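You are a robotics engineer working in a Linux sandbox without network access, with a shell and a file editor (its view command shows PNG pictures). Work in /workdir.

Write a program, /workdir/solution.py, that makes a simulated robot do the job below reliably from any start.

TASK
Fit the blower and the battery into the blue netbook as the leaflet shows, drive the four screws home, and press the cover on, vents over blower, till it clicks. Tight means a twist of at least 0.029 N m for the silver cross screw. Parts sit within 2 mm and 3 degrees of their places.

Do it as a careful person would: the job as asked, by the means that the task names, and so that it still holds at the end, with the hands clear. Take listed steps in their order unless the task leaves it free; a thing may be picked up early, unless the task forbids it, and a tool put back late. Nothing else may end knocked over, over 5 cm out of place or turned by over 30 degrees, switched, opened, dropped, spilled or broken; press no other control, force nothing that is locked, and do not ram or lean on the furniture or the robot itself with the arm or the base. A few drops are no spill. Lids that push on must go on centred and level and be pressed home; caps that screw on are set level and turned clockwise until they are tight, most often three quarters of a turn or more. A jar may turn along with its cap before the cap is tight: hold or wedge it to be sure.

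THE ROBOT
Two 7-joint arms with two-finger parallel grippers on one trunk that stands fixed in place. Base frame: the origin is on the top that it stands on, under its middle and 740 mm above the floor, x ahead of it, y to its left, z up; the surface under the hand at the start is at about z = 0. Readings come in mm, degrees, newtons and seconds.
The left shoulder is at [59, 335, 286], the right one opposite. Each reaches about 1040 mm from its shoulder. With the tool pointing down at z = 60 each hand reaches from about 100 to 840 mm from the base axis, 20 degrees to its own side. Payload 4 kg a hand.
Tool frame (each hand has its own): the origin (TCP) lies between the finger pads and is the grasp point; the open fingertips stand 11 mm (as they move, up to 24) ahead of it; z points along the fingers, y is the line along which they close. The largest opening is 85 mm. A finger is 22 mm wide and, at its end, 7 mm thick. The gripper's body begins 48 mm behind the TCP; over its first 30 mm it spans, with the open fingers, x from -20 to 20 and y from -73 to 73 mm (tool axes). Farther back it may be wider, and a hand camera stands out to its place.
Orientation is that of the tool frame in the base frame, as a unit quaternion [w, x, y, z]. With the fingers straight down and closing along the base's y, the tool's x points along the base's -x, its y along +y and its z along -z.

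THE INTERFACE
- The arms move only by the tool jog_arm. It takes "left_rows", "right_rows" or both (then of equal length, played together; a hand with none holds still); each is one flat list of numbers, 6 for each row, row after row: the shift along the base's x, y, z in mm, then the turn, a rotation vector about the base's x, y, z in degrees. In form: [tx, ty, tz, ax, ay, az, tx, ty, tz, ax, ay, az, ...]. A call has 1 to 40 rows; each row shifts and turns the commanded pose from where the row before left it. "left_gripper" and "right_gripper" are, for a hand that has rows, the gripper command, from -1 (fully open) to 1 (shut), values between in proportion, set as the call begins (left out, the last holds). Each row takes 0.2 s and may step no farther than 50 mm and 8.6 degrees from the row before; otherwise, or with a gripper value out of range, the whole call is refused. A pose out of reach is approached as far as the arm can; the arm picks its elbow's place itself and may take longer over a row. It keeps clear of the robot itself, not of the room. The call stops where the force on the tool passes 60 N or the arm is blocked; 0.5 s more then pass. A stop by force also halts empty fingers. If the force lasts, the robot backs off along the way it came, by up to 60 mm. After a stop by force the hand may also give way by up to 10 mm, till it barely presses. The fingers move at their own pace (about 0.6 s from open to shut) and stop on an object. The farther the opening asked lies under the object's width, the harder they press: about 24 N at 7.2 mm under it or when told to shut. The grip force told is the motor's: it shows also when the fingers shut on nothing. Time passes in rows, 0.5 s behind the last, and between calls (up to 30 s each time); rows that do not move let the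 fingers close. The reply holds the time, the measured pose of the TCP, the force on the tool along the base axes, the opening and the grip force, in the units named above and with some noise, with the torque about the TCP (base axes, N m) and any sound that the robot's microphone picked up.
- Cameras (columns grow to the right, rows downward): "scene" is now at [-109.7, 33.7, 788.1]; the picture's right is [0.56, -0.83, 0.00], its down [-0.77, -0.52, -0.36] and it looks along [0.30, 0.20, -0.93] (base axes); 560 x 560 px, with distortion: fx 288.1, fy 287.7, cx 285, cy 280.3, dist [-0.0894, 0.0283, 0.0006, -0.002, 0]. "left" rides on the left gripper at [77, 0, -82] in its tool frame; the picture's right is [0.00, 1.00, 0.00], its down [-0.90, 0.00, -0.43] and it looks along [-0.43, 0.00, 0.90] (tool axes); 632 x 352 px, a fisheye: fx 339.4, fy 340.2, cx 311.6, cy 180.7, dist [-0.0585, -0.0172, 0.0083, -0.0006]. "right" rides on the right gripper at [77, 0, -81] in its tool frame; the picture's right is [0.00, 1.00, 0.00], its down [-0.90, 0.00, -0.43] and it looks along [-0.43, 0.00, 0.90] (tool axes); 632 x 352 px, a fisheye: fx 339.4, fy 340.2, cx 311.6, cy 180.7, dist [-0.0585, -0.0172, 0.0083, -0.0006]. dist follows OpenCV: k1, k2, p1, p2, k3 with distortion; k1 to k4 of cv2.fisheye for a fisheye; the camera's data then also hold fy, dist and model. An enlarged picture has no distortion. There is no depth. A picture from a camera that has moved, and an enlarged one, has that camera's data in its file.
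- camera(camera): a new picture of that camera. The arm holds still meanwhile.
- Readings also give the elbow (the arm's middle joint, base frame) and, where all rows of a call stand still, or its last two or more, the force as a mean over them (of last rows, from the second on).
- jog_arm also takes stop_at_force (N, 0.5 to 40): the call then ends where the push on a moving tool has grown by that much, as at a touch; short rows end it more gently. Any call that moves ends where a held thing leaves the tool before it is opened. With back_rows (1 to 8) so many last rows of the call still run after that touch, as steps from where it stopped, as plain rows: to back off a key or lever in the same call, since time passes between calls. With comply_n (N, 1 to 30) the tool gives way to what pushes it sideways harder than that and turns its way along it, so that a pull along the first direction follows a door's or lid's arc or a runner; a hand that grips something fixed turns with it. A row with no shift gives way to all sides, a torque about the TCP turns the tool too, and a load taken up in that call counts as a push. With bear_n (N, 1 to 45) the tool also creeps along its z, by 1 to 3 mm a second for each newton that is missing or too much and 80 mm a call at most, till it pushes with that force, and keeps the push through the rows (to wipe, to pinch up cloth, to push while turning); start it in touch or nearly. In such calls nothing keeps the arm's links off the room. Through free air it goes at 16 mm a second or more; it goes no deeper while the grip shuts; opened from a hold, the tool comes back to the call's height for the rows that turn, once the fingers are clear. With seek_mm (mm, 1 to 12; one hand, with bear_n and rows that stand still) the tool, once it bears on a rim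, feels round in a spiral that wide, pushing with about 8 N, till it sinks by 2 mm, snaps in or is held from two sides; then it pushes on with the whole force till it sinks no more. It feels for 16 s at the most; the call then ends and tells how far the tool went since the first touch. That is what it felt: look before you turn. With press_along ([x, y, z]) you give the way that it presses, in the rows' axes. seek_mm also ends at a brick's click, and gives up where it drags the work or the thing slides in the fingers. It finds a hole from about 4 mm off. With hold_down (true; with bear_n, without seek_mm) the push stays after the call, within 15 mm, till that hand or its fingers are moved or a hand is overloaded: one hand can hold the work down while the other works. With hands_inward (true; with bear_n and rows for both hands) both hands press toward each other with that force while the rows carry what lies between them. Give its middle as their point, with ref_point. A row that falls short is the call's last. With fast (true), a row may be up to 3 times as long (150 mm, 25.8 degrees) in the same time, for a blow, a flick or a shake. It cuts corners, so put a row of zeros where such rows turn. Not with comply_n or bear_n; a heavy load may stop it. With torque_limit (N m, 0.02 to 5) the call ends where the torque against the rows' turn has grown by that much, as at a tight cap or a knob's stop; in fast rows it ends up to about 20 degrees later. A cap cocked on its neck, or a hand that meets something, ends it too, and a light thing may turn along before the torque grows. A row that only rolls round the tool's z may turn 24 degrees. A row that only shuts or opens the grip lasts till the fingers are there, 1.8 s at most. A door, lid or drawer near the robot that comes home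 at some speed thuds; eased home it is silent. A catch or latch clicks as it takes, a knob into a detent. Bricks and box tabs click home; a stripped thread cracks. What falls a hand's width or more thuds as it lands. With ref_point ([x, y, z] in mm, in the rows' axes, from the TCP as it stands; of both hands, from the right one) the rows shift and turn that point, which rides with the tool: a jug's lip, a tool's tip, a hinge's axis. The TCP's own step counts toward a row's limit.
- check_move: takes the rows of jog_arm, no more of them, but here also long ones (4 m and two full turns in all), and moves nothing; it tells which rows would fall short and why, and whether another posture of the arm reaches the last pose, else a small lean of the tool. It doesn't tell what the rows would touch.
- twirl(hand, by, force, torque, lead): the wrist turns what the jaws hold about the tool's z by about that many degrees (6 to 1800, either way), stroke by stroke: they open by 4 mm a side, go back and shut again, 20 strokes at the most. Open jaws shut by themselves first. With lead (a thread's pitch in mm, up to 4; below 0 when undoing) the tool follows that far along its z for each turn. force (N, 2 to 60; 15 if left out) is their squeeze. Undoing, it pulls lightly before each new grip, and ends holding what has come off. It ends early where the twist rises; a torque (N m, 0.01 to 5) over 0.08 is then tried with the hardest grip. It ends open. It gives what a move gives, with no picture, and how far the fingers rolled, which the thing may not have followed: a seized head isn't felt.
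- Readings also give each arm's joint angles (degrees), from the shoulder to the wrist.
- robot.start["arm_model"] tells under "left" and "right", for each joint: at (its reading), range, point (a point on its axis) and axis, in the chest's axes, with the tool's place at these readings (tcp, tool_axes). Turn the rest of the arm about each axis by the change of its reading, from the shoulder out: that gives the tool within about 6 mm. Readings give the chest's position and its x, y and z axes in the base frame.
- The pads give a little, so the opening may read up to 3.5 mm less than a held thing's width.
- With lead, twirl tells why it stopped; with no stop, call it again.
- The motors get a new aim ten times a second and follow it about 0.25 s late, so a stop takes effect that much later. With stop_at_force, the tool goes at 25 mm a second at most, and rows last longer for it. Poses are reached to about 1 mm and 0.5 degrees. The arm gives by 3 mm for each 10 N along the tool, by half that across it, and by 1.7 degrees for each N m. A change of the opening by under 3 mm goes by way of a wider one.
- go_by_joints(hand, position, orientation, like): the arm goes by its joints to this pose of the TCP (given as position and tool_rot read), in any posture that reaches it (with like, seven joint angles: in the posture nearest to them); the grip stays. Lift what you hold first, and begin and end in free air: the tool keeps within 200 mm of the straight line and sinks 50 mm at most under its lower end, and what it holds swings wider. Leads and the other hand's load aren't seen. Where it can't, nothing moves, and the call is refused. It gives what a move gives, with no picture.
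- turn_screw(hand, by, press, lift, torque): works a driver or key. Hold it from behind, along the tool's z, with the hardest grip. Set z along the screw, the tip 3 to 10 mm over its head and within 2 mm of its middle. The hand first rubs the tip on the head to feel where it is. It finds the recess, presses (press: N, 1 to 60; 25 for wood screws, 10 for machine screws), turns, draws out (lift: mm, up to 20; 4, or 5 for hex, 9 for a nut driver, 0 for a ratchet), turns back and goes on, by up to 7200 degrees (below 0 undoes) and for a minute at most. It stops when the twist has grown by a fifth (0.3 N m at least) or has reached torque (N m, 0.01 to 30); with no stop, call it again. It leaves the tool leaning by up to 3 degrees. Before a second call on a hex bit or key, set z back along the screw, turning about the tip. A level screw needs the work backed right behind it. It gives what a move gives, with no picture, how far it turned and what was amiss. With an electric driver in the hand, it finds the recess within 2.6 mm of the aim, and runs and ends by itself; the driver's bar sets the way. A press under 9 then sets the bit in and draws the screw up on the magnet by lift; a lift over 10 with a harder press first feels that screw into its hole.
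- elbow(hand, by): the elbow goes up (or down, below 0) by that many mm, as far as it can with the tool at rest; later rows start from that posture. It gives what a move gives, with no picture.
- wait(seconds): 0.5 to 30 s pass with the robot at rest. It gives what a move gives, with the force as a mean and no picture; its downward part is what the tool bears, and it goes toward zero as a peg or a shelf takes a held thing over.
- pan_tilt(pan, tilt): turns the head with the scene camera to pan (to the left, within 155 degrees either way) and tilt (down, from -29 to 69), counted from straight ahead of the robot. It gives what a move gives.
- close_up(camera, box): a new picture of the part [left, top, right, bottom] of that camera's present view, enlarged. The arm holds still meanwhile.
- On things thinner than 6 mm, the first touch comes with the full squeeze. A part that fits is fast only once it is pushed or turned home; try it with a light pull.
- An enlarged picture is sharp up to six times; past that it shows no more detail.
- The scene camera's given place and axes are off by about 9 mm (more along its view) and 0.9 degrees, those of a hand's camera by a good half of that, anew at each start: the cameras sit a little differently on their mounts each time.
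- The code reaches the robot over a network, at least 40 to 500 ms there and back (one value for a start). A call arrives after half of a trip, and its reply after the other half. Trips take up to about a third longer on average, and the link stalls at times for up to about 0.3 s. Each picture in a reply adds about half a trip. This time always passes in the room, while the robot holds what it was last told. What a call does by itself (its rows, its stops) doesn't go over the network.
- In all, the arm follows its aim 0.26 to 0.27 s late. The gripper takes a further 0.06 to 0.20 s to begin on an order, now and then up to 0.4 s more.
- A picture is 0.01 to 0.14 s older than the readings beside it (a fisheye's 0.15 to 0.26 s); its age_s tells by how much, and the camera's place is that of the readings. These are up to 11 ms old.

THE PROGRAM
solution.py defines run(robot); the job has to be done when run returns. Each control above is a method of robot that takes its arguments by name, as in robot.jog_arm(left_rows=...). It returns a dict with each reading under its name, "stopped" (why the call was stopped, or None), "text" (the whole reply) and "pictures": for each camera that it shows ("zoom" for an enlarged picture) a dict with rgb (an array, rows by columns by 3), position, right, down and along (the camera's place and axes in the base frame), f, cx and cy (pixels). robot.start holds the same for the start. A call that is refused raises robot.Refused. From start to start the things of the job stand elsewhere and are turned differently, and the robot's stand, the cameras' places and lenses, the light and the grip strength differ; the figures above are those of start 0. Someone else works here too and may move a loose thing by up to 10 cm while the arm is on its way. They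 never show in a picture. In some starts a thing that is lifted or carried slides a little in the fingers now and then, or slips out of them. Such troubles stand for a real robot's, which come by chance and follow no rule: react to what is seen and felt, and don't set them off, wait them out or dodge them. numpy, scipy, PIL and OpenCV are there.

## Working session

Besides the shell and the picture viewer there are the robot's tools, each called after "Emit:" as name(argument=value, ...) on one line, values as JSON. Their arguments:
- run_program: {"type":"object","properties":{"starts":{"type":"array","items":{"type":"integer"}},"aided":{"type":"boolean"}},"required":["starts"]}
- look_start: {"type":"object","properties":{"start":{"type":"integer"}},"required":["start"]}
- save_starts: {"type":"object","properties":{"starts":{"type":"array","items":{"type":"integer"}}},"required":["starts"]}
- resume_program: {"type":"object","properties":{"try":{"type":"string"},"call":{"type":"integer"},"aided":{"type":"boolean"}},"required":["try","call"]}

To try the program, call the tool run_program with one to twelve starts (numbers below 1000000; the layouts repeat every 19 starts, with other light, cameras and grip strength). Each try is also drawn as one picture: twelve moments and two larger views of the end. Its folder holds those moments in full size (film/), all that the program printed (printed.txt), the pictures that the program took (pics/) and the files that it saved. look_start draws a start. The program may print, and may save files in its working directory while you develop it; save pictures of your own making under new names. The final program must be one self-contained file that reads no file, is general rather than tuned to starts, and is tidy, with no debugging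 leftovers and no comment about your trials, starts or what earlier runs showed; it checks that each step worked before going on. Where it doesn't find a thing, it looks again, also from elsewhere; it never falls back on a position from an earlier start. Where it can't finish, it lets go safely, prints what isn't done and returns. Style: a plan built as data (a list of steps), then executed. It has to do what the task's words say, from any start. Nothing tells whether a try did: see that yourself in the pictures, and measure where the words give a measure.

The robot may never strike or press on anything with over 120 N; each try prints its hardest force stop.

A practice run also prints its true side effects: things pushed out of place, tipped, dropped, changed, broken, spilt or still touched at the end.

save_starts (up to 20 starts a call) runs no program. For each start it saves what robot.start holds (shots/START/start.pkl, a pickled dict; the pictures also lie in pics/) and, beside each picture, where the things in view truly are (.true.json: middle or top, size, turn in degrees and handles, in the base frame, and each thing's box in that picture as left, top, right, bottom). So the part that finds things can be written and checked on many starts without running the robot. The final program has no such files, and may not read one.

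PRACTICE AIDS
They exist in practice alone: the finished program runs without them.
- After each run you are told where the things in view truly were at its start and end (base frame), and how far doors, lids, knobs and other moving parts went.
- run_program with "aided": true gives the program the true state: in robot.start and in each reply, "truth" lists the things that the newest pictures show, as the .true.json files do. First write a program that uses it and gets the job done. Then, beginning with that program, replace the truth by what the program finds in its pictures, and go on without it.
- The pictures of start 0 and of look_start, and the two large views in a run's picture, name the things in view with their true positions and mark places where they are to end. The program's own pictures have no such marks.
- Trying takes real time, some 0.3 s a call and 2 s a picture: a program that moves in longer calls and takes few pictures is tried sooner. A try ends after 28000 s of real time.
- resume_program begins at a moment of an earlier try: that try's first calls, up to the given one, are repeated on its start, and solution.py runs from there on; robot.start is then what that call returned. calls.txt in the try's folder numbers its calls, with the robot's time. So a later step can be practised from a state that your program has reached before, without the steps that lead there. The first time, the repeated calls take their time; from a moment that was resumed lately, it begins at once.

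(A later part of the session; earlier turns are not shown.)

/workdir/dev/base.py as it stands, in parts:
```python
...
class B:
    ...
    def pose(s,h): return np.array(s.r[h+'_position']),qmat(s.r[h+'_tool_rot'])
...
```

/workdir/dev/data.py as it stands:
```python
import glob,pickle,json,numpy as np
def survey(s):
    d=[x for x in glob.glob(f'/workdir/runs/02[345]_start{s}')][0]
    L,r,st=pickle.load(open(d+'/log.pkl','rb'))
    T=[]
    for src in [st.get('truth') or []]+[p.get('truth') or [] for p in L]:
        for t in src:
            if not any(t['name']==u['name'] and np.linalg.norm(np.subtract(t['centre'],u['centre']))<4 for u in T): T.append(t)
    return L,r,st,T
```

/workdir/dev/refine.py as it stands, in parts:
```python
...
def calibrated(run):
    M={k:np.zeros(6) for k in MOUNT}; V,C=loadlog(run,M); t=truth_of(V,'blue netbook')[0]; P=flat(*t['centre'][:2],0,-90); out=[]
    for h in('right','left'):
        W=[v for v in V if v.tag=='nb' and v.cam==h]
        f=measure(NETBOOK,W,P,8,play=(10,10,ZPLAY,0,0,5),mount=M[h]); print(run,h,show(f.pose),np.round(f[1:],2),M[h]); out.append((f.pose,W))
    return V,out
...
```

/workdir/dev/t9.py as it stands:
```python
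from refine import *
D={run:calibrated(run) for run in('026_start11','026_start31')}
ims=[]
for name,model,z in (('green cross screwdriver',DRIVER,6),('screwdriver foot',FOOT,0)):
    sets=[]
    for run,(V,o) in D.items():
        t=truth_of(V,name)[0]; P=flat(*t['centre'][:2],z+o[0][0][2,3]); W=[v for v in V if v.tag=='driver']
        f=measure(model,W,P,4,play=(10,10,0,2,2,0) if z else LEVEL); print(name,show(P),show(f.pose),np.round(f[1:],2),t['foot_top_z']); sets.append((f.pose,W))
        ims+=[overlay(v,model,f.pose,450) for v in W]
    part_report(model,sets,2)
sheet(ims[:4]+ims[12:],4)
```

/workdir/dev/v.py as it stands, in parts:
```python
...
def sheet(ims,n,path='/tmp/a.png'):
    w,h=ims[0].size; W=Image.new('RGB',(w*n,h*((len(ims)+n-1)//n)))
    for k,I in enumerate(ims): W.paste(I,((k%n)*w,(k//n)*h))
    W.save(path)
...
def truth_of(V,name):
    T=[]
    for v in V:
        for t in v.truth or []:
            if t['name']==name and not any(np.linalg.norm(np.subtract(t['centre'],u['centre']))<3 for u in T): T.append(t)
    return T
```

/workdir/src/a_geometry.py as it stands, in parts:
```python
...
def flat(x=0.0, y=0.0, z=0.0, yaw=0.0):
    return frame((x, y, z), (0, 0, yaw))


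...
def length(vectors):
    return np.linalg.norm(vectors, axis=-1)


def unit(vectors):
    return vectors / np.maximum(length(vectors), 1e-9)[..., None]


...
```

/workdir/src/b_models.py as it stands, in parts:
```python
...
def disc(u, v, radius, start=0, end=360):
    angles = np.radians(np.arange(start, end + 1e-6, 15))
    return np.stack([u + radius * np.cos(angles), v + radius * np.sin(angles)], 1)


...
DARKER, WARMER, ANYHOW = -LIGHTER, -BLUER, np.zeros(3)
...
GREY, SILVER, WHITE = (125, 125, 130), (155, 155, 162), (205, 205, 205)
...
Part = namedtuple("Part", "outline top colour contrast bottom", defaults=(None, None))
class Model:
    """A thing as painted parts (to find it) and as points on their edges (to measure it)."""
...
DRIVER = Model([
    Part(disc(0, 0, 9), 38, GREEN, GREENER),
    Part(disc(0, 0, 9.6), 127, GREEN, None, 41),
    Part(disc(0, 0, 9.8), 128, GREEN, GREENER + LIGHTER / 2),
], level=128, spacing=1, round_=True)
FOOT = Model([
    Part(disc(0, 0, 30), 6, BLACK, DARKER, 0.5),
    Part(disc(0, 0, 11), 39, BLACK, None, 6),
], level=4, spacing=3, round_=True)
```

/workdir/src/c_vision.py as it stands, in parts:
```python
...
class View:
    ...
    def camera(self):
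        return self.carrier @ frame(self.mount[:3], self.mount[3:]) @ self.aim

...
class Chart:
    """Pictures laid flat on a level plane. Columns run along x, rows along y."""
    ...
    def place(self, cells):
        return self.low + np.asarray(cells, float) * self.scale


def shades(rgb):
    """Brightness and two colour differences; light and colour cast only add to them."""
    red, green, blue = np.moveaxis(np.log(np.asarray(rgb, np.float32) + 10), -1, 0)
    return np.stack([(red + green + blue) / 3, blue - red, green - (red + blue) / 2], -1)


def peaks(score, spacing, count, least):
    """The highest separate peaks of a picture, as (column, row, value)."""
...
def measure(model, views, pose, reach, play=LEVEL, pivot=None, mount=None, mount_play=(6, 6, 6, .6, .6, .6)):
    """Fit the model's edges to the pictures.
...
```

View /tmp/a.png

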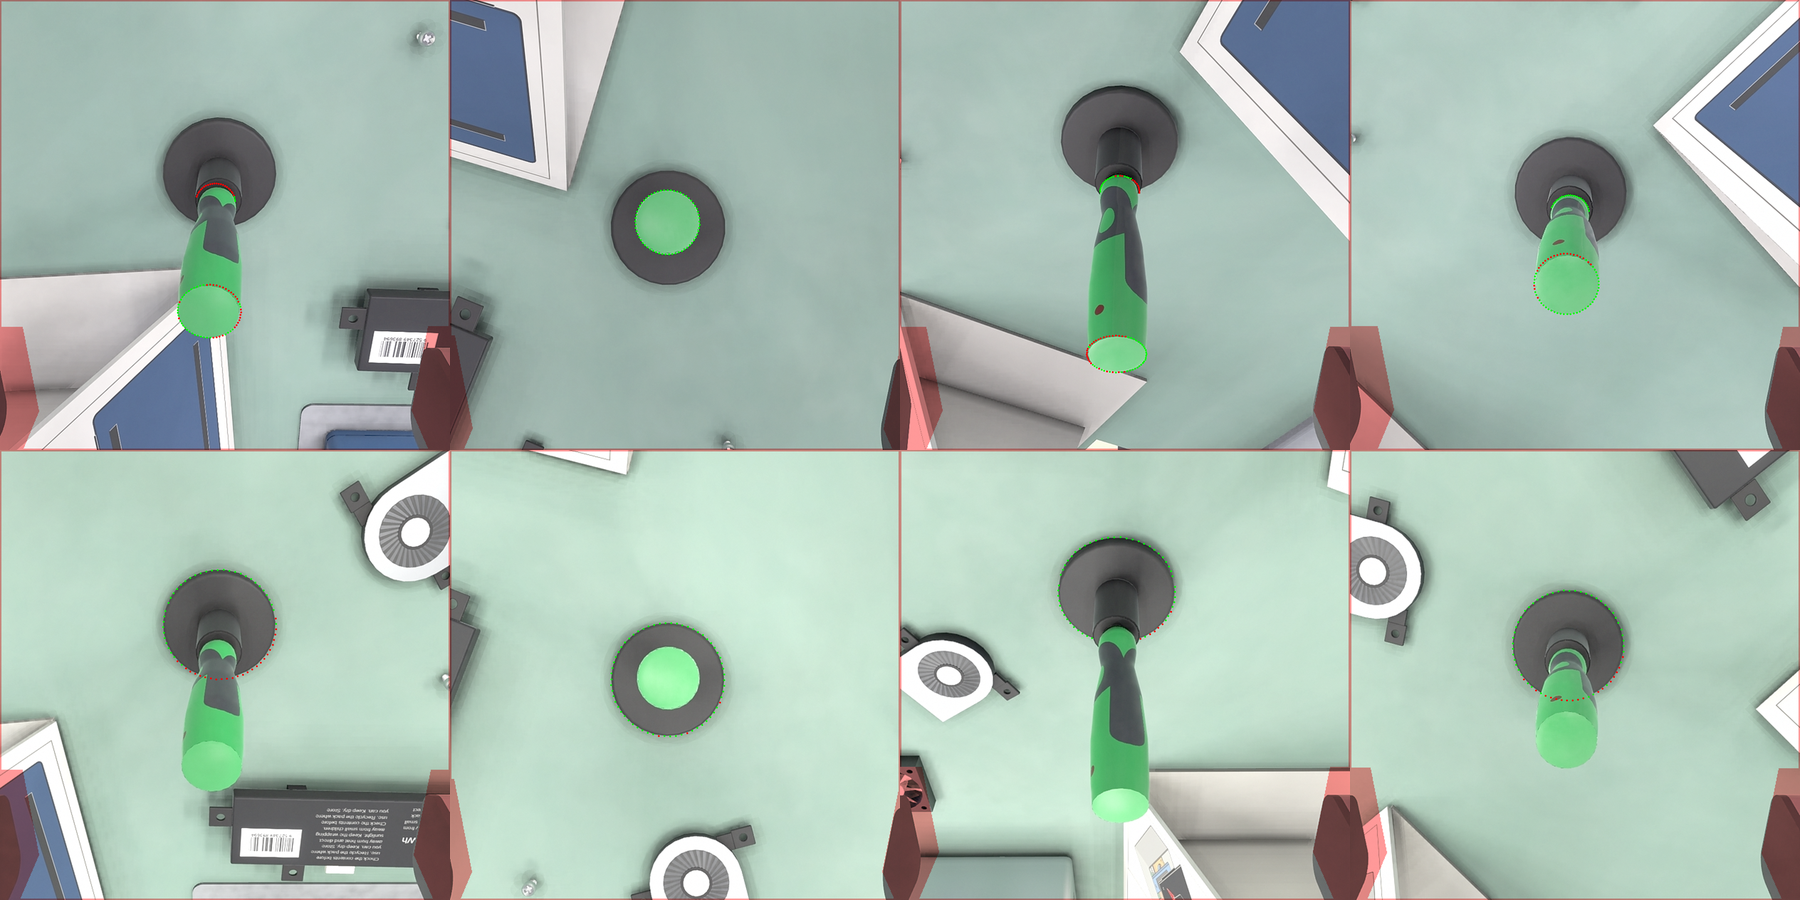

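```bash
cd /workdir; sed -i 's/disc(0, 0, 9), 38,/disc(0, 0, 8.1), 38,/; s/disc(0, 0, 9.6), 127, GREEN, None, 41/disc(0, 0, 8.2), 127, GREEN, None, 39/; s/disc(0, 0, 9.8), 128,/disc(0, 0, 9.5), 128.2,/; s/disc(0, 0, 30), 6, BLACK, DARKER, 0.5/disc(0, 0, 29.9), 5.2, BLACK, DARKER, 0.4/; s/39, BLACK, None, 6)/39, BLACK, None, 5.2)/' src/b_models.py; cd dev; python3 t9.py | tail -7
cat > t10.py <<'E'
from refine import *
def head_scores(views,low,high,height,scale):
    chart=Chart(views,low,high,height,scale)
    image=cv2.GaussianBlur(shades(chart.rgb),(0,0),max(0.7,0.16/scale))*np.float32((1,2,4))
    gx,gy=(cv2.Sobel(image,-1,i,1-i)/(8*scale) for i in(1,0))
    T=((gx+1j*gy)**2).sum(-1); E=(gx**2+gy**2).sum(-1)
    T=T/(E+0.05**2)*(E+0.05**2)**0.25
    A=(E+0.05**2)**0.25
    n=int(4.5/scale); x,y=np.meshgrid(*[np.arange(-n,n+1)*scale]*2); r=np.hypot(x,y); ph=np.arctan2(y,x)
    F=lambda a,k:cv2.filter2D(a.astype(np.float32),-1,k.astype(np.float32))
    w=np.exp(-((r-R0)/RW)**2); w/=w.sum()
    ring=(F(T.real,w*np.cos(2*ph))+F(T.imag,w*np.sin(2*ph)))/F(A,w)
    w=np.exp(-((r-1.6)/0.55)**2); w/=w.sum(); I=image[...,0]
    amp=np.hypot(F(I,w*np.cos(4*ph)),F(I,w*np.sin(4*ph))); sd=np.sqrt(np.maximum(F(I*I,w)-F(I,w)**2,0)+0.02**2)
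    return chart,ring,amp/sd*2**.5
R0,RW=3.1,0.5
if __name__=='__main__':
  ims=[]
  for run in('026_start11','026_start31'):
    V,o=calibrated(run)
    for v in V:
        if v.tag!='screw' or v.radius>20: continue
        p=v.point; c,ring,cross=head_scores([v],p[:2]-10,p[:2]+10,11.5,0.1)
        out=[]
        for S in(ring,cross,np.maximum(ring,0)*cross):
            (col,row,val),=peaks(S[45:-45,45:-45],5,1,-1); out+=[*(c.place((col+45,row+45))-p[:2]),val]
        ray=unit(v.camera[:3,3]-p); print(p,'off %.0f'%np.degrees(np.arccos(ray[2])),ray[:2],np.round(out,2))
        ims+=[Image.fromarray(np.hstack([c.rgb]+[np.dstack([255*S.clip(0,1)]*3) for S in(ring,cross)]).astype(np.uint8))]
  sheet(ims,3)
E
python3 t10.py
```

```text
green cross screwdriver [ 403.   -119.      5.78    0.      0.  ] [ 402.47 -118.18    5.78    0.      0.89] [0.81 0.81] [6.0, 134.0]
green cross screwdriver [ 379.  -148.     5.6    0.     0. ] [ 378.68 -148.09    5.6     0.      0.8 ] [0.77 0.8 ] [6.0, 134.0]
0 202 u -8.46 8.57 v -8.54 8.44 top 39.69  d [0.36 0.47 0.44 0.34 1.69 0.  ] mad 0.17
2 472 u -9.42 9.41 v -9.53 9.56 top 128.31  d [-0.08 -0.09  0.03  0.06  0.11  0.  ] mad 0.17
screwdriver foot [ 403.   -119.     -0.22    0.      0.  ] [ 402.37 -118.31   -0.22   -0.4     0.  ] [0.92 0.96] [0.0, 39.0]
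screwdriver foot [ 379.  -148.    -0.4    0.     0. ] [ 378.72 -148.2    -0.4     0.06    0.  ] [0.92 0.96] [0.0, 39.0]
0 452 u -29.86 29.88 v -29.88 29.88 top 5.10 bottom 0.34 d [-0.04 -0.02 -0.02 -0.02 -0.1  -0.06] mad 0.13
026_start11 right [234.87 200.36  -0.22 -89.99   0.  ] [0.89 0.42] [-3.17  3.17  5.22  0.27  0.21 -0.64]
026_start11 left [234.79 200.24  -0.16 -89.85   0.  ] [0.93 0.89] [-0.22  3.77 -0.21 -0.68 -0.1  -0.18]
[ 307. -189.    6.] off 4 [0.03 0.07] [-0.3   0.6   0.9  -2.9  -1.4   0.56 -0.5   0.6   0.34]
[ 307. -189.    6.] off 28 [ 0.47 -0.02] [-0.8   1.    0.77  0.2   0.9   0.63  0.2   0.9   0.43]
[97. 78.  6.] off 4 [-0.05  0.06] [0.9  0.8  0.95 0.7  0.8  0.7  0.7  0.8  0.66]
[97. 78.  6.] off 28 [0.32 0.35] [0.3  0.4  0.82 0.8  0.9  0.59 0.8  0.9  0.46]
[ 225. -190.    6.] off 4 [0.   0.08] [-0.1   0.6   0.9  -0.1   0.5   0.67 -0.1   0.5   0.6 ]
026_start31 right [285.09 199.61  -0.4  -89.99   0.  ] [0.93 0.42] [ 0.9   2.41  3.58  0.03 -0.16  0.03]
026_start31 left [285.1  199.57  -0.28 -89.97   0.  ] [0.93 0.91] [ 4.22  0.02 -3.15  0.12 -0.1   0.2 ]
[100. 222.   6.] off 5 [-0.08  0.04] [ 0.4  -0.3   0.93  3.5  -1.4   0.59  0.2  -0.4   0.46]
[144. 178.   6.] off 5 [-0.06  0.07] [ 0.8  -0.3   0.95  0.7  -0.3   0.68  0.7  -0.3   0.64]
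[144. 178.   6.] off 29 [0.33 0.36] [ 0.5  -0.4   0.76  0.9  -3.7   0.57  1.3   0.1   0.36]
[ 220. -222.    6.] off 5 [-0.04  0.09] [-0.3  -0.8   0.9   1.2  -2.5   0.52 -0.4  -1.    0.33]
```

View /tmp/a.png

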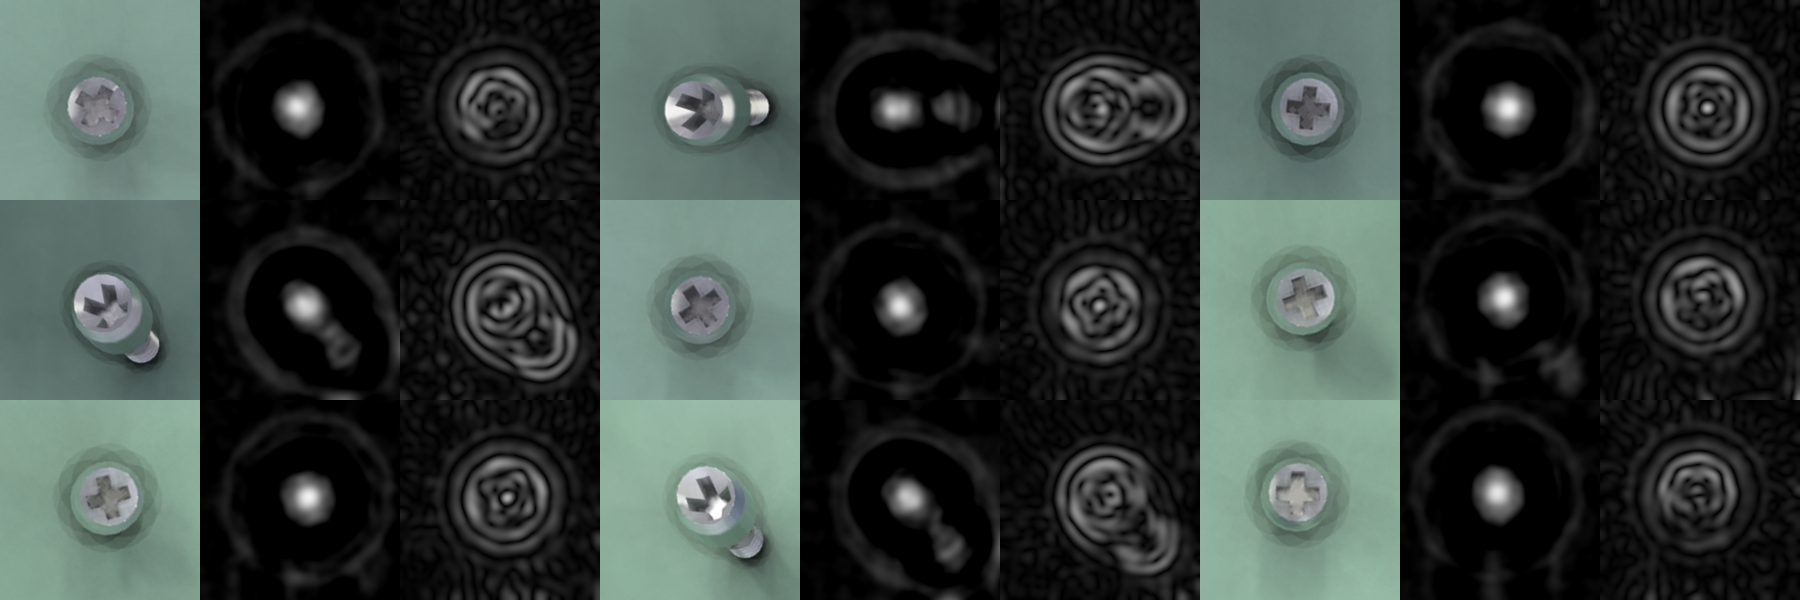

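```bash
cd /workdir; sed -i 's/disc(0, 0, 8.1), 38,/disc(0, 0, 8.5), 39.7,/; s/disc(0, 0, 8.2), 127, GREEN, None, 39/disc(0, 0, 8.6), 127, GREEN, None, 40.5/' src/b_models.py
cat >> src/b_models.py <<'E'

SCREW = Model([Part(disc(0, 0, 3.05), 12, SILVER, ANYHOW)], level=12, spacing=0.5, round_=True)
E
cat > src/d_finding.py <<'E'


# ---------------------------------------------------------------- finding screws

Sighting = namedtuple("Sighting", "pose ring cross")


def screw_heads(views, middle, radius, base, count=1):
    """Where a round head with a cross in it shows, for screws that stand at the height `base`."""
    scale = 0.1 if radius < 20 else 0.22
    chart = Chart(views, middle[:2] - radius - 4, middle[:2] + radius + 4, base + SCREW.level, scale)
    if not chart.seen.any():
        return []
    image = cv2.GaussianBlur(shades(chart.rgb), (0, 0), max(0.7, 0.16 / scale)) * np.float32((1, 2, 4))
    slopes = (cv2.Sobel(image, -1, 1, 0) + 1j * cv2.Sobel(image, -1, 0, 1)) / (8 * scale)
    power = (np.abs(slopes) ** 2).sum(-1) + 0.05 ** 2
    weight, direction = power ** 0.25, (slopes ** 2).sum(-1) / power
    steps = np.arange(-int(4.5 / scale), int(4.5 / scale) + 1) * scale
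    offsets = steps + 1j * steps[:, None]

    def gather(values, kernel):
        return cv2.filter2D(values.astype(np.float32), -1, kernel.astype(np.float32))

    rim, outward = np.exp(-((np.abs(offsets) - 3.1) / 0.5) ** 2), np.exp(2j * np.angle(offsets))
    ring = (gather(weight * direction.real, rim * outward.real)
            + gather(weight * direction.imag, rim * outward.imag)) / gather(weight, rim)
    inside, squared = np.abs(offsets) < 2.4, weight * direction ** 2
    cross = np.hypot(gather(squared.real, inside), gather(squared.imag, inside)) / gather(weight, inside)
    ring *= cv2.erode(chart.seen.astype(np.uint8), np.ones((int(5 / scale),) * 2), borderValue=0)
    return [Sighting(flat(*chart.place((column, row)), base), value, cross[row, column])
            for column, row, value in peaks(ring, 5 / scale, count, 0.45)]
E
cd dev; cat > t10.py <<'E'
from refine import *
ims=[]
for run in('026_start11','026_start31'):
    V,o=calibrated(run)
    for v in V:
        if v.tag=='screw' and v.radius<20:
            s,=screw_heads([v],v.point,8,-0.3); f=measure(SCREW,[v],s.pose,1); print(s.pose[:2,3]-v.point[:2],np.round(s[1:],2),(f.pose-s.pose)[:2,3],np.round(f[1:],2))
    for v in V:
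        if v.radius>20 and v.radius<135 and v.tag!='pole':
            t=time.time(); S=screw_heads([v],v.point,v.radius,0,6); T=np.array([t['centre'][:2] for t in truth_of(V,'silver cross screw')])
            print(v.index,v.tag,v.radius,'%.1fs'%(time.time()-t),[('S' if length(T-s.pose[:2,3]).min()<3 else '')+'%.2f/%.2f'%s[1:] for s in S])
E
python3 t10.py
```

```text
026_start11 right [234.87 200.36  -0.22 -89.99   0.  ] [0.89 0.42] [-3.17  3.17  5.22  0.27  0.21 -0.64]
026_start11 left [234.79 200.24  -0.16 -89.85   0.  ] [0.93 0.89] [-0.22  3.77 -0.21 -0.68 -0.1  -0.18]
[-0.3  0.6] [0.9 0.1] [-0.01  0.01] [0.85 1.  ]
[-0.7  1. ] [0.77 0.15] [ 0.12 -0.02] [0.75 1.  ]
[0.9 0.8] [0.95 0.2 ] [0.06 0.1 ] [0.82 1.  ]
[0.4 0.5] [0.82 0.04] [-0.09 -0.13] [0.82 1.  ]
[-0.1  0.6] [0.9  0.15] [0.15 0.11] [0.7 1. ]
4 nb 70 0.2s ['0.91/0.02', '0.67/0.05', '0.57/0.01', '0.56/0.22', '0.56/0.28', '0.55/0.03']
5 nb 70 0.2s ['0.73/0.11', '0.72/0.11', '0.58/0.39', '0.55/0.02', '0.55/0.02', '0.53/0.18']
6 nb 70 0.2s ['0.81/0.07', '0.62/0.08', '0.58/0.02', '0.55/0.01', '0.53/0.02', '0.51/0.02']
7 nb 70 0.2s ['0.65/0.00', '0.63/0.06', '0.62/0.74', '0.61/0.03', '0.61/0.24', '0.61/0.00']
8 nb 70 0.2s ['0.68/0.10', '0.66/0.01', '0.65/0.01', '0.62/0.25', '0.59/0.69', '0.59/0.67']
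9 nb 70 0.2s ['0.92/0.06', '0.67/0.01', '0.64/0.02', '0.63/0.01', '0.62/0.28', '0.60/0.04']
10 nb 70 0.2s ['0.87/0.11', '0.77/0.16', '0.52/0.05', '0.51/0.03', '0.49/0.02', '0.49/0.10']
11 nb 70 0.2s ['0.86/0.05', '0.84/0.04', '0.56/0.05', '0.55/0.06', '0.53/0.01', '0.52/0.03']
12 nb 70 0.2s ['0.91/0.07', '0.91/0.10', '0.56/0.04', '0.53/0.22', '0.51/0.20', '0.51/0.03']
13 nb 70 0.2s ['0.92/0.07', '0.80/0.12', '0.67/0.09', '0.63/0.02', '0.59/0.23', '0.57/0.25']
14 nb 70 0.2s ['0.82/0.04', '0.81/0.07', '0.66/0.01', '0.63/0.34', '0.62/0.21', '0.54/0.02']
15 nb 70 0.2s ['0.86/0.11', '0.83/0.12', '0.56/0.00', '0.55/0.03', '0.53/0.12', '0.53/0.32']
16 battery 130 0.6s ['0.93/0.20', '0.89/0.08', '0.88/0.11', '0.79/0.07', '0.78/0.19', 'S0.76/0.02']
17 battery 60 0.1s ['0.59/0.08', '0.56/0.19', '0.56/0.16', '0.55/0.03', '0.54/0.04', '0.54/0.02']
18 battery 130 0.5s ['0.95/0.21', '0.92/0.11', '0.91/0.05', '0.87/0.03', '0.86/0.07', '0.85/0.09']
19 battery 60 0.1s ['0.62/0.00', '0.60/0.01', '0.57/0.04', '0.53/0.12', '0.52/0.08', '0.52/0.00']
20 battery 130 0.5s ['0.93/0.17', '0.90/0.01', '0.82/0.12', '0.75/0.27', '0.74/0.08', '0.73/0.04']
21 battery 60 0.1s ['0.88/0.02', '0.60/0.19', '0.57/0.08', '0.56/0.40', '0.54/0.09', '0.51/0.06']
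22 battery 130 0.5s ['0.95/0.20', '0.92/0.04', '0.87/0.10', '0.86/0.03', '0.85/0.09', '0.77/0.27']
23 battery 60 0.1s ['0.78/0.15', '0.61/0.05', '0.58/0.09', '0.56/0.10', '0.55/0.10', '0.54/0.01']
24 blower 50 0.1s ['0.59/0.01', '0.58/0.01', '0.57/0.03', '0.54/0.00', '0.54/0.00', '0.54/0.00']
25 blower 50 0.1s ['0.55/0.11', '0.53/0.00', '0.53/0.00', '0.53/0.00', '0.53/0.00', '0.52/0.00']
26 blower 50 0.1s ['0.58/0.01', '0.55/0.01', '0.55/0.00', '0.54/0.00', '0.52/0.07', '0.52/0.02']
27 blower 50 0.1s ['0.60/0.00', '0.60/0.01', '0.59/0.01', '0.56/0.04', '0.56/0.05', '0.55/0.00']
28 driver 90 0.2s ['0.82/0.09', '0.66/0.03', '0.62/0.05', '0.62/0.15', '0.60/0.07', '0.57/0.06']
29 driver 90 0.2s ['0.85/0.11', '0.54/0.01', '0.53/0.01', '0.53/0.26', '0.53/0.00', '0.51/0.06']
30 driver 90 0.2s ['0.61/0.01', '0.60/0.08', '0.59/0.23', '0.58/0.00', '0.56/0.03', '0.55/0.02']
31 driver 90 0.2s ['0.61/0.34', '0.60/0.00', '0.60/0.02', '0.58/0.14', '0.57/0.00', '0.54/0.01']
32 screw 120 0.5s ['S0.89/0.05', 'S0.88/0.08', 'S0.79/0.03', '0.60/0.17', '0.60/0.02', '0.60/0.01']
34 screw 120 0.4s ['S0.78/0.12', 'S0.77/0.03', 'S0.72/0.06', '0.62/0.35', '0.60/0.00', '0.59/0.06']
36 screw 120 0.4s ['0.93/0.20', '0.93/0.10', 'S0.92/0.12', '0.88/0.13', '0.81/0.04', '0.75/0.31']
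38 screw 120 0.4s ['0.86/0.05', 'S0.83/0.04', '0.76/0.30', '0.61/0.04', '0.57/0.08', '0.56/0.02']
40 screw 120 0.5s ['S0.91/0.10', 'S0.90/0.05', 'S0.79/0.03', '0.68/0.04', '0.68/0.05', '0.66/0.07']
026_start31 right [285.09 199.61  -0.4  -89.99   0.  ] [0.93 0.42] [ 0.9   2.41  3.58  0.03 -0.16  0.03]
026_start31 left [285.1  199.57  -0.28 -89.97   0.  ] [0.93 0.91] [ 4.22  0.02 -3.15  0.12 -0.1   0.2 ]
[ 0.4 -0.3] [0.93 0.22] [-0.82  0.13] [0.75 1.  ]
[ 0.8 -0.3] [0.95 0.2 ] [-0.78  0.  ] [0.72 1.  ]
[ 0.6 -0.3] [0.76 0.12] [ 0.01 -0.13] [0.85 1.  ]
[-0.3 -0.8] [0.9  0.17] [0.05 0.  ] [0.88 1.  ]
4 nb 70 0.2s ['0.91/0.01', '0.62/0.06', '0.58/0.25', '0.58/0.34', '0.56/0.16', '0.55/0.00']
5 nb 70 0.2s ['0.84/0.18', '0.76/0.14', '0.72/0.15', '0.56/0.01', '0.55/0.01', '0.52/0.38']
6 nb 70 0.2s ['0.83/0.11', '0.63/0.01', '0.57/0.27', '0.54/0.09', '0.53/0.13', '0.53/0.05']
7 nb 70 0.2s ['0.84/0.06', '0.65/0.74', '0.63/0.00', '0.62/0.04', '0.61/0.28', '0.61/0.07']
8 nb 70 0.2s ['0.81/0.13', '0.64/0.00', '0.62/0.00', '0.62/0.30', '0.59/0.04', '0.59/0.02']
9 nb 70 0.2s ['0.92/0.02', '0.66/0.18', '0.61/0.33', '0.60/0.76', '0.60/0.00', '0.59/0.00']
10 nb 70 0.2s ['0.93/0.04', '0.85/0.02', '0.55/0.02', '0.53/0.08', '0.53/0.11', '0.51/0.06']
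11 nb 70 0.2s ['0.86/0.09', '0.83/0.06', '0.56/0.03', '0.55/0.02', '0.52/0.05', '0.51/0.00']
12 nb 70 0.2s ['0.92/0.01', '0.91/0.15', '0.65/0.03', '0.59/0.26', '0.54/0.01', '0.53/0.22']
13 nb 70 0.2s ['0.93/0.08', '0.91/0.06', '0.66/0.09', '0.62/0.27', '0.59/0.15', '0.57/0.01']
14 nb 70 0.2s ['0.81/0.05', '0.79/0.04', '0.67/0.00', '0.61/0.05', '0.60/0.30', '0.55/0.02']
15 nb 70 0.2s ['0.89/0.10', '0.89/0.09', '0.60/0.26', '0.56/0.29', '0.56/0.02', '0.55/0.07']
16 battery 130 0.6s ['0.92/0.01', '0.91/0.20', '0.91/0.05', '0.90/0.03', '0.89/0.15', 'S0.86/0.12']
17 battery 60 0.1s ['0.62/0.00', '0.60/0.07', '0.59/0.00', '0.56/0.01', '0.55/0.03', '0.54/0.01']
18 battery 130 0.5s ['0.94/0.19', '0.92/0.09', '0.91/0.12', '0.89/0.03', '0.87/0.06', '0.87/0.04']
19 battery 60 0.1s ['0.59/0.03', '0.57/0.09', '0.57/0.05', '0.56/0.01', '0.56/0.05', '0.54/0.02']
20 battery 130 0.5s ['0.92/0.17', '0.91/0.22', '0.87/0.07', '0.83/0.06', '0.82/0.18', 'S0.78/0.19']
21 battery 60 0.1s ['0.88/0.02', '0.59/0.01', '0.59/0.06', '0.58/0.38', '0.54/0.00', '0.53/0.48']
22 battery 130 0.5s ['0.93/0.03', '0.93/0.01', '0.92/0.23', '0.90/0.04', '0.90/0.09', '0.88/0.09']
23 battery 60 0.1s ['0.62/0.08', '0.59/0.00', '0.56/0.00', '0.56/0.01', '0.55/0.16', '0.55/0.09']
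24 blower 50 0.1s ['0.58/0.01', '0.56/0.14', '0.54/0.00', '0.53/0.00', '0.53/0.00', '0.53/0.01']
25 blower 50 0.1s ['0.55/0.11', '0.53/0.02', '0.53/0.00', '0.53/0.00', '0.52/0.00', '0.52/0.00']
26 blower 50 0.1s ['0.58/0.46', '0.56/0.00', '0.55/0.00', '0.55/0.00', '0.55/0.08', '0.52/0.02']
27 blower 50 0.1s ['0.55/0.06', '0.54/0.00', '0.54/0.00', '0.54/0.00', '0.52/0.00', '0.51/0.00']
28 driver 90 0.2s ['0.68/0.01', '0.64/0.02', '0.62/0.18', '0.62/0.16', '0.53/0.13', '0.52/0.00']
29 driver 90 0.2s ['0.56/0.01', '0.54/0.08', '0.54/0.21', '0.52/0.01', '0.51/0.01', '0.50/0.01']
30 driver 90 0.2s ['0.67/0.05', '0.60/0.01', '0.52/0.01', '0.51/0.27', '0.51/0.03', '0.50/0.06']
31 driver 90 0.2s ['0.61/0.11', '0.60/0.02', '0.59/0.07', '0.53/0.04', '0.52/0.05', '0.51/0.00']
32 screw 120 0.5s ['S0.91/0.05', 'S0.91/0.14', '0.59/0.00', '0.55/0.03', '0.55/0.05', '0.54/0.00']
34 screw 120 0.4s ['S0.91/0.08', 'S0.89/0.21', '0.87/0.03', '0.56/0.10', '0.55/0.01', '0.53/0.03']
36 screw 120 0.5s ['S0.85/0.12', '0.85/0.08', '0.77/0.07', 'S0.77/0.04', '0.54/0.02', '0.54/0.37']
38 screw 120 0.4s ['S0.89/0.10', 'S0.79/0.12', '0.63/0.10', '0.63/0.06', '0.59/0.19', '0.56/0.15']
```

```bash
cd /workdir; python3 - <<'E'
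s=open('src/d_finding.py').read()
s=s.replace('''    inside, squared = np.abs(offsets) < 2.4, weight * direction ** 2
    cross = np.hypot(gather(squared.real, inside), gather(squared.imag, inside)) / gather(weight, inside)
''','')
s=s.replace('''    return [Sighting(flat(*chart.place((column, row)), base), value, cross[row, column])
''','''    return [Sighting(flat(*chart.place((column, row)), base), value, fourfold(image[..., 0], (column, row), scale))
''')
s=s.replace('''def screw_heads(''','''def fourfold(image, centre, scale):
    """How much of the pattern round this pixel repeats with each quarter turn."""
    rings = np.multiply.outer(np.arange(1.2, 2.2, 0.15), np.exp(2j * np.pi * np.arange(48) / 48)) / scale
    samples = cv2.remap(image, np.float32(centre[0] + rings.real), np.float32(centre[1] + rings.imag), cv2.INTER_LINEAR)
    power = (np.abs(np.fft.rfft(samples) / 48) ** 2).mean(0)
    return power[4::4].sum() / (power[2:].sum() + 0.012 ** 2)


def screw_heads(''')
open('src/d_finding.py','w').write(s)
s=open('src/b_models.py').read()
E
cd dev; sed -i "s/for s in S\])/for s in S if s.ring>0.68])/; s/screw_heads(\[v\],v.point,v.radius,0,6)/screw_heads([v],v.point,v.radius,0,12)/" t10.py; python3 t10.py | grep -v '\[\]'
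```

```text
026_start11 right [234.87 200.36  -0.22 -89.99   0.  ] [0.89 0.42] [-3.17  3.17  5.22  0.27  0.21 -0.64]
026_start11 left [234.79 200.24  -0.16 -89.85   0.  ] [0.93 0.89] [-0.22  3.77 -0.21 -0.68 -0.1  -0.18]
[-0.3  0.6] [0.9  0.43] [-0.01  0.01] [0.85 1.  ]
[-0.7  1. ] [0.77 0.11] [ 0.12 -0.02] [0.75 1.  ]
[0.9 0.8] [0.95 0.79] [0.06 0.1 ] [0.82 1.  ]
[0.4 0.5] [0.82 0.12] [-0.09 -0.13] [0.82 1.  ]
[-0.1  0.6] [0.9  0.77] [0.15 0.11] [0.7 1. ]
4 nb 70 0.2s ['0.91/0.03']
5 nb 70 0.1s ['0.73/0.04', '0.72/0.05']
6 nb 70 0.1s ['0.81/0.08']
8 nb 70 0.1s ['0.68/0.19']
9 nb 70 0.1s ['0.92/0.05']
10 nb 70 0.1s ['0.87/0.06', '0.77/0.24']
11 nb 70 0.1s ['0.86/0.10', '0.84/0.21']
12 nb 70 0.1s ['0.91/0.08', '0.91/0.07']
13 nb 70 0.1s ['0.92/0.02', '0.80/0.09']
14 nb 70 0.1s ['0.82/0.18', '0.81/0.05']
15 nb 70 0.1s ['0.86/0.03', '0.83/0.06']
16 battery 130 0.4s ['0.93/0.02', '0.89/0.05', '0.88/0.03', '0.79/0.02', '0.78/0.02', 'S0.76/0.07', '0.76/0.02', '0.74/0.04', '0.71/0.09', '0.70/0.14', '0.70/0.33']
18 battery 130 0.4s ['0.95/0.02', '0.92/0.02', '0.91/0.02', '0.87/0.07', '0.86/0.03', '0.85/0.06', '0.75/0.06', '0.75/0.07', '0.71/0.36', '0.70/0.08', '0.69/0.12']
20 battery 130 0.4s ['0.93/0.03', '0.90/0.11', '0.82/0.02', '0.75/0.07', '0.74/0.04', '0.73/0.04', '0.71/0.09']
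21 battery 60 0.1s ['0.88/0.07']
22 battery 130 0.4s ['0.95/0.03', '0.92/0.04', '0.87/0.01', '0.86/0.02', '0.85/0.04', '0.77/0.06', 'S0.75/0.04', '0.70/0.36']
23 battery 60 0.1s ['0.78/0.02']
28 driver 90 0.2s ['0.82/0.02']
29 driver 90 0.2s ['0.85/0.02']
32 screw 120 0.4s ['S0.89/0.59', 'S0.88/0.05', 'S0.79/0.15']
34 screw 120 0.3s ['S0.78/0.14', 'S0.77/0.02', 'S0.72/0.11']
36 screw 120 0.3s ['0.93/0.03', '0.93/0.04', 'S0.92/0.18', '0.88/0.04', '0.81/0.05', '0.75/0.09']
38 screw 120 0.4s ['0.86/0.07', 'S0.83/0.33', '0.76/0.08']
40 screw 120 0.4s ['S0.91/0.12', 'S0.90/0.17', 'S0.79/0.14']
026_start31 right [285.09 199.61  -0.4  -89.99   0.  ] [0.93 0.42] [ 0.9   2.41  3.58  0.03 -0.16  0.03]
026_start31 left [285.1  199.57  -0.28 -89.97   0.  ] [0.93 0.91] [ 4.22  0.02 -3.15  0.12 -0.1   0.2 ]
[ 0.4 -0.3] [0.93 0.47] [-0.82  0.13] [0.75 1.  ]
[ 0.8 -0.3] [0.95 0.89] [-0.78  0.  ] [0.72 1.  ]
[ 0.6 -0.3] [0.76 0.09] [ 0.01 -0.13] [0.85 1.  ]
[-0.3 -0.8] [0.9  0.28] [0.05 0.  ] [0.88 1.  ]
4 nb 70 0.1s ['0.91/0.07']
5 nb 70 0.1s ['0.84/0.11', '0.76/0.05', '0.72/0.03']
6 nb 70 0.1s ['0.83/0.15']
7 nb 70 0.2s ['0.84/0.08']
8 nb 70 0.2s ['0.81/0.08']
9 nb 70 0.1s ['0.92/0.06']
10 nb 70 0.2s ['0.93/0.05', '0.85/0.09']
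11 nb 70 0.2s ['0.86/0.06', '0.83/0.08']
12 nb 70 0.1s ['0.92/0.04', '0.91/0.02']
13 nb 70 0.1s ['0.93/0.07', '0.91/0.11']
14 nb 70 0.1s ['0.81/0.06', '0.79/0.33']
15 nb 70 0.2s ['0.89/0.07', '0.89/0.09']
16 battery 130 0.5s ['0.92/0.02', '0.91/0.02', '0.91/0.02', '0.90/0.06', '0.89/0.03', 'S0.86/0.40', '0.79/0.16', '0.75/0.01', '0.72/0.26', '0.69/0.11', '0.69/0.11']
18 battery 130 0.4s ['0.94/0.03', '0.92/0.01', '0.91/0.02', '0.89/0.04', '0.87/0.02', '0.87/0.02', 'S0.80/0.26', '0.77/0.05', '0.72/0.28', '0.69/0.04', '0.68/0.05']
20 battery 130 0.4s ['0.92/0.03', '0.91/0.17', '0.87/0.05', '0.83/0.01', '0.82/0.01', 'S0.78/0.24', '0.76/0.05', '0.72/0.06']
21 battery 60 0.1s ['0.88/0.08']
22 battery 130 0.4s ['0.93/0.01', '0.93/0.01', '0.92/0.03', '0.90/0.10', '0.90/0.06', '0.88/0.02', 'S0.84/0.16', '0.77/0.04', '0.72/0.27', '0.71/0.06']
32 screw 120 0.4s ['S0.91/0.20', 'S0.91/0.13']
34 screw 120 0.4s ['S0.91/0.14', 'S0.89/0.18', '0.87/0.15']
36 screw 120 0.4s ['S0.85/0.05', '0.85/0.07', '0.77/0.06', 'S0.77/0.08']
38 screw 120 0.4s ['S0.89/0.69', 'S0.79/0.20']
```

```bash
cd /workdir/dev; python3 - <<'E'
from data import survey
import numpy as np, collections
D=collections.defaultdict(list)
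for s in range(19):
    L,r,st,T=survey(s); nb=[t for t in T if t['name']=='blue netbook'][0]['centre']
    for t in T: D[t['name']].append([t['centre'][0],t['centre'][1],t['centre'][1]-nb[1],t['foot_top_z'][0],t['tilt'],t['yaw']])
for k,v in D.items():
    v=np.array(v); print(k,len(v),' '.join('%s %d..%d'%(n,a,b) for n,a,b in zip(('x','y','dy','foot','tilt','yaw'),v.min(0),v.max(0))))
E
```

```text
Traceback (most recent call last):
  File "<stdin>", line 5, in <module>
IndexError: list index out of range
```

```bash
cd /workdir/dev; python3 - <<'E'
from data import survey
import numpy as np, collections
D=collections.defaultdict(list)
for s in range(19):
    L,r,st,T=survey(s); nb=[t for t in T if t['name']=='blue netbook']
    if not nb: print('no truth',s,len(T)); continue
    nb=nb[0]['centre']
    for t in T: D[t['name']].append([t['centre'][0],t['centre'][1],t['centre'][1]-nb[1],t['foot_top_z'][0],t['tilt'],t['yaw']])
for k,v in D.items():
    v=np.array(v); print(k,len(v),' '.join('%s %d..%d'%(n,a,b) for n,a,b in zip(('x','y','dy','foot','tilt','yaw'),v.min(0),v.max(0))))
E
```

```text
no truth 15 16
netbook blower 18 x 46..382 y -416..217 dy -421..7 foot 0..0 tilt 0..0 yaw -170..178
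flat netbook battery 18 x 220..310 y -258..142 dy -224..-199 foot 12..12 tilt 0..0 yaw -8..3
silver cross screw 72 x -11..470 y -444..288 dy -505..22 foot 0..8 tilt 0..0 yaw -179..179
blue netbook cover 18 x 86..371 y 289..724 dy 283..408 foot -4..16 tilt 0..9 yaw -167..180
green cross screwdriver 18 x 312..488 y -342..132 dy -353..-217 foot 6..6 tilt 1..1 yaw -120..-65
battery rest 17 x 220..310 y -265..135 dy -231..-206 foot 0..0 tilt 0..0 yaw -8..3
screwdriver foot 18 x 311..487 y -342..132 dy -353..-217 foot 0..0 tilt 0..0 yaw -120..-65
blue netbook 18 x 235..285 y -50..350 dy 0..0 foot 2..2 tilt 0..0 yaw -90..-90
leaflet 24 x 429..583 y -750..455 dy -700..105 foot 0..0 tilt 0..0 yaw -101..-80
screw rail 18 x 150..200 y -385..15 dy -335..-335 foot 0..0 tilt 0..0 yaw -90..-90
cover rest 10 x 125..355 y 231..660 dy 262..359 foot 0..0 tilt 0..0 yaw 63..116
new case fan 10 x 170..220 y -550..-150 dy -500..-500 foot 0..0 tilt 0..0 yaw -90..-90
mini computer lid 6 x 215..265 y -720..-320 dy -670..-670 foot 52..52 tilt 0..0 yaw -90..-90
mini computer 1 x 265..265 y -670..-670 dy -670..-670 foot 0..0 tilt 0..0 yaw -90..-90
```

```bash
cd /workdir; grep -rhoiE ".{60}(left the|slip|leaves).{80}" runs/*/printed.txt | head -5; grep -rhoE "heard[^']*" runs/*/printed.txt | sort | uniq -c; head -30 runs/026_start11/printed.txt | cut -c1-150; grep -n -B3 -A6 -iE "left the" runs/00[6-9]*/printed.txt | cut -c1-220 | head -40
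```

```text
      1 heard: snap
nb [ 71.  44.   0.  76.  -0.  60. 119.] 35 dt 5 [-0.7 -0.1 -0.6] 3.0
nb [ 64.  23.   0. 108. -23.  28.  44.] 34 dt 5 [ 0.2 -0.3  0.5] 1.5
nb [ 66.  51.   0.  63. -11.  77. -42.] 35 dt 6 [-0.5  0.4 -0.3] 0.4
nb [  84.   39.  -25.  106.   66.   57. -131.] 31 dt 7 [ 0.1  0.1 -0.1] 1.1
nb [  72.   59.    0.   53.    0.   68. -102.] 35 dt 8 [-0.2 -0.2 -0.6] 0.6
nb [71. 43.  0. 99.  3. 13. -4.] 34 dt 9 [ 0.1 -0.5 -0.3] 1.2
nb [73. 58.  0. 55.  5. 67. 95.] 33 dt 9 [-0.3  0.5  0.3] 0.2
nb [66. 40.  0. 95.  7. 44. 99.] 36 dt 3 [-0.5 -0.1  0.3] 1.8
nb [ 65.  32.   0. 128. -24.  -6.  19.] 30 dt 13 [ 0.1 -0.1 -0.3] 1.3
nb [ 65.  40.   0.  94.   0.  45. -95.] 33 dt 16 [ 0.1 -0.  -0.4] 0.8
nb [ 79.  54.   0.  63.   0.  62. -49.] 8 dt 4 [-0.1 -0.1 -0.3] 0.4
nb [ 78.  41.   0. 103.  -5.  11.   7.] 34 dt 7 [ 0.  -0.4 -0.1] 1.9
nb [ 80.  53.   0.  67.   3.  56. 149.] 2 dt 15 [-0.2  0.6  0.4] 1.3
nb [ 77.  37.   0. 102.   8.  40.  97.] 35 dt 4 [ 0.4 -0.5  0.1] 1.3
nb [ 77.  30.   0. 134. -17. -10.  10.] 32 dt 8 [-0.4 -0.3 -0.3] 0.4
nb [ 76.  37.   0. 101.   0.  41. -96.] 34 dt 11 [0.1 0.1 0.1] 0.5
battery [  64.   22.    0.  119.    0.   39. -124.] 35 dt 3 [ 0.2 -0.1  0.1] 0.9
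battery [  86.   11.    0.  141.   59.   24. -110.] 15 dt 6 [ 0.2 -0.2 -0.4] 0.8
battery [ 69.  27.   0. 116.  11.  44.  42.] 33 dt 10 [ 0.3 -0.1 -0.2] 0.9
battery [ 35.  20.   0. 137. -59.  29. 129.] 33 dt 7 [ 0.  -0.2 -0.3] 3.5
blower [ 47.  25.   0. 133.  -0.  21. 123.] 35 dt 5 [-0.2 -0.2 -0.3] 0.7
blower [ 16.  23.   0. 137. -45.  35. 145.] 5 dt 4 [-0.2 -0.4  0.7] 1.7
blower [ 45.  27.   0. 133. -19.  26. -38.] 33 dt 10 [-0.2 -0.3 -0.1] 0.6
blower [  83.   43.   25.  111.   -6.   51. -146.] 14 dt 9 [-0.3 -0.4 -0.1] 0.7
driver [  29.   18.    0.  106.    0.   55. -119.] 36 dt 6 [ 0.6 -0.   0.2] 0.7
driver [ 39.   1.   0. 131.  19.  25. -36.] 34 dt 6 [-0.2 -0.   0.3] 8.4
driver [ 50.  24.   0. 101.  16.  61.  62.] 29 dt 6 [ 0.1 -0.3 -0.4] 2.6
driver [ 24.  22.   0. 101. -10.  62. 121.] 34 dt 4 [ 0.   0.  -0.1] 2.2
screw [ 19.   8.   0. 134.  -0.  38.  61.] 36 dt 4 [-0.1  0.2  0.1] 4.2
screw [ 30.  25.   0. 137.   0.  18. -30.] 35 dt 6 [0.2 0.2 0. ] 2.2
runs/008_start3/printed.txt-34-grip 0 52.0 42.4 [0.5, 0.4, 0.1]
runs/008_start3/printed.txt-35-move right [ 241.8 -161.    95.8] err [-0.4 -1.7  0.8] [ 0.    0.   -0.06] q [17.3, 18.7, -30.7, 138.4, 21.3, 27.0, 112.1] 
runs/008_start3/printed.txt-36-[0.7, -0.6, -1.7]
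runs/008_start3/printed.txt:37:move right [185.   50.   93.8] err [ 2.1  1.4 -0. ] [0.16 0.   0.16] q [67.7, 29.9, -5.1, 112.3, 4.0, 37.8, 14.8] stopped in row 11 (right hand): the held thing left the tool; the commanded
runs/008_start3/printed.txt-38-fine [185.   50.   51.8] err [-0.2 -0.2  0.3] [0.2 0.  0.2] 
runs/008_start3/printed.txt-39-touch [184.9, 50.1, 47.9] [0.4, 0.1, 1.9] [-0.04, -0.02, -0.01] ['stopped in row 7 (right hand): the force on the tool changed']
runs/008_start3/printed.txt-40-  T flat netbook battery [209.0, 9.0, 22.0] -71.0 4 [9.0, 35.0]
runs/008_start3/printed.txt-41-  T battery rest [242.0, -161.0, 6.0] -2.0 0 [0.0, 12.0]
runs/008_start3/printed.txt-42-bear 10 [184.9, 50.4, 47.7] [-2.9, -0.9, 11.0] [-0.15, -0.01, -0.03] 0.2 []
runs/008_start3/printed.txt-43-  T flat netbook battery [209.0, 9.0, 22.0] -71.0 4 [9.0, 35.0]
```

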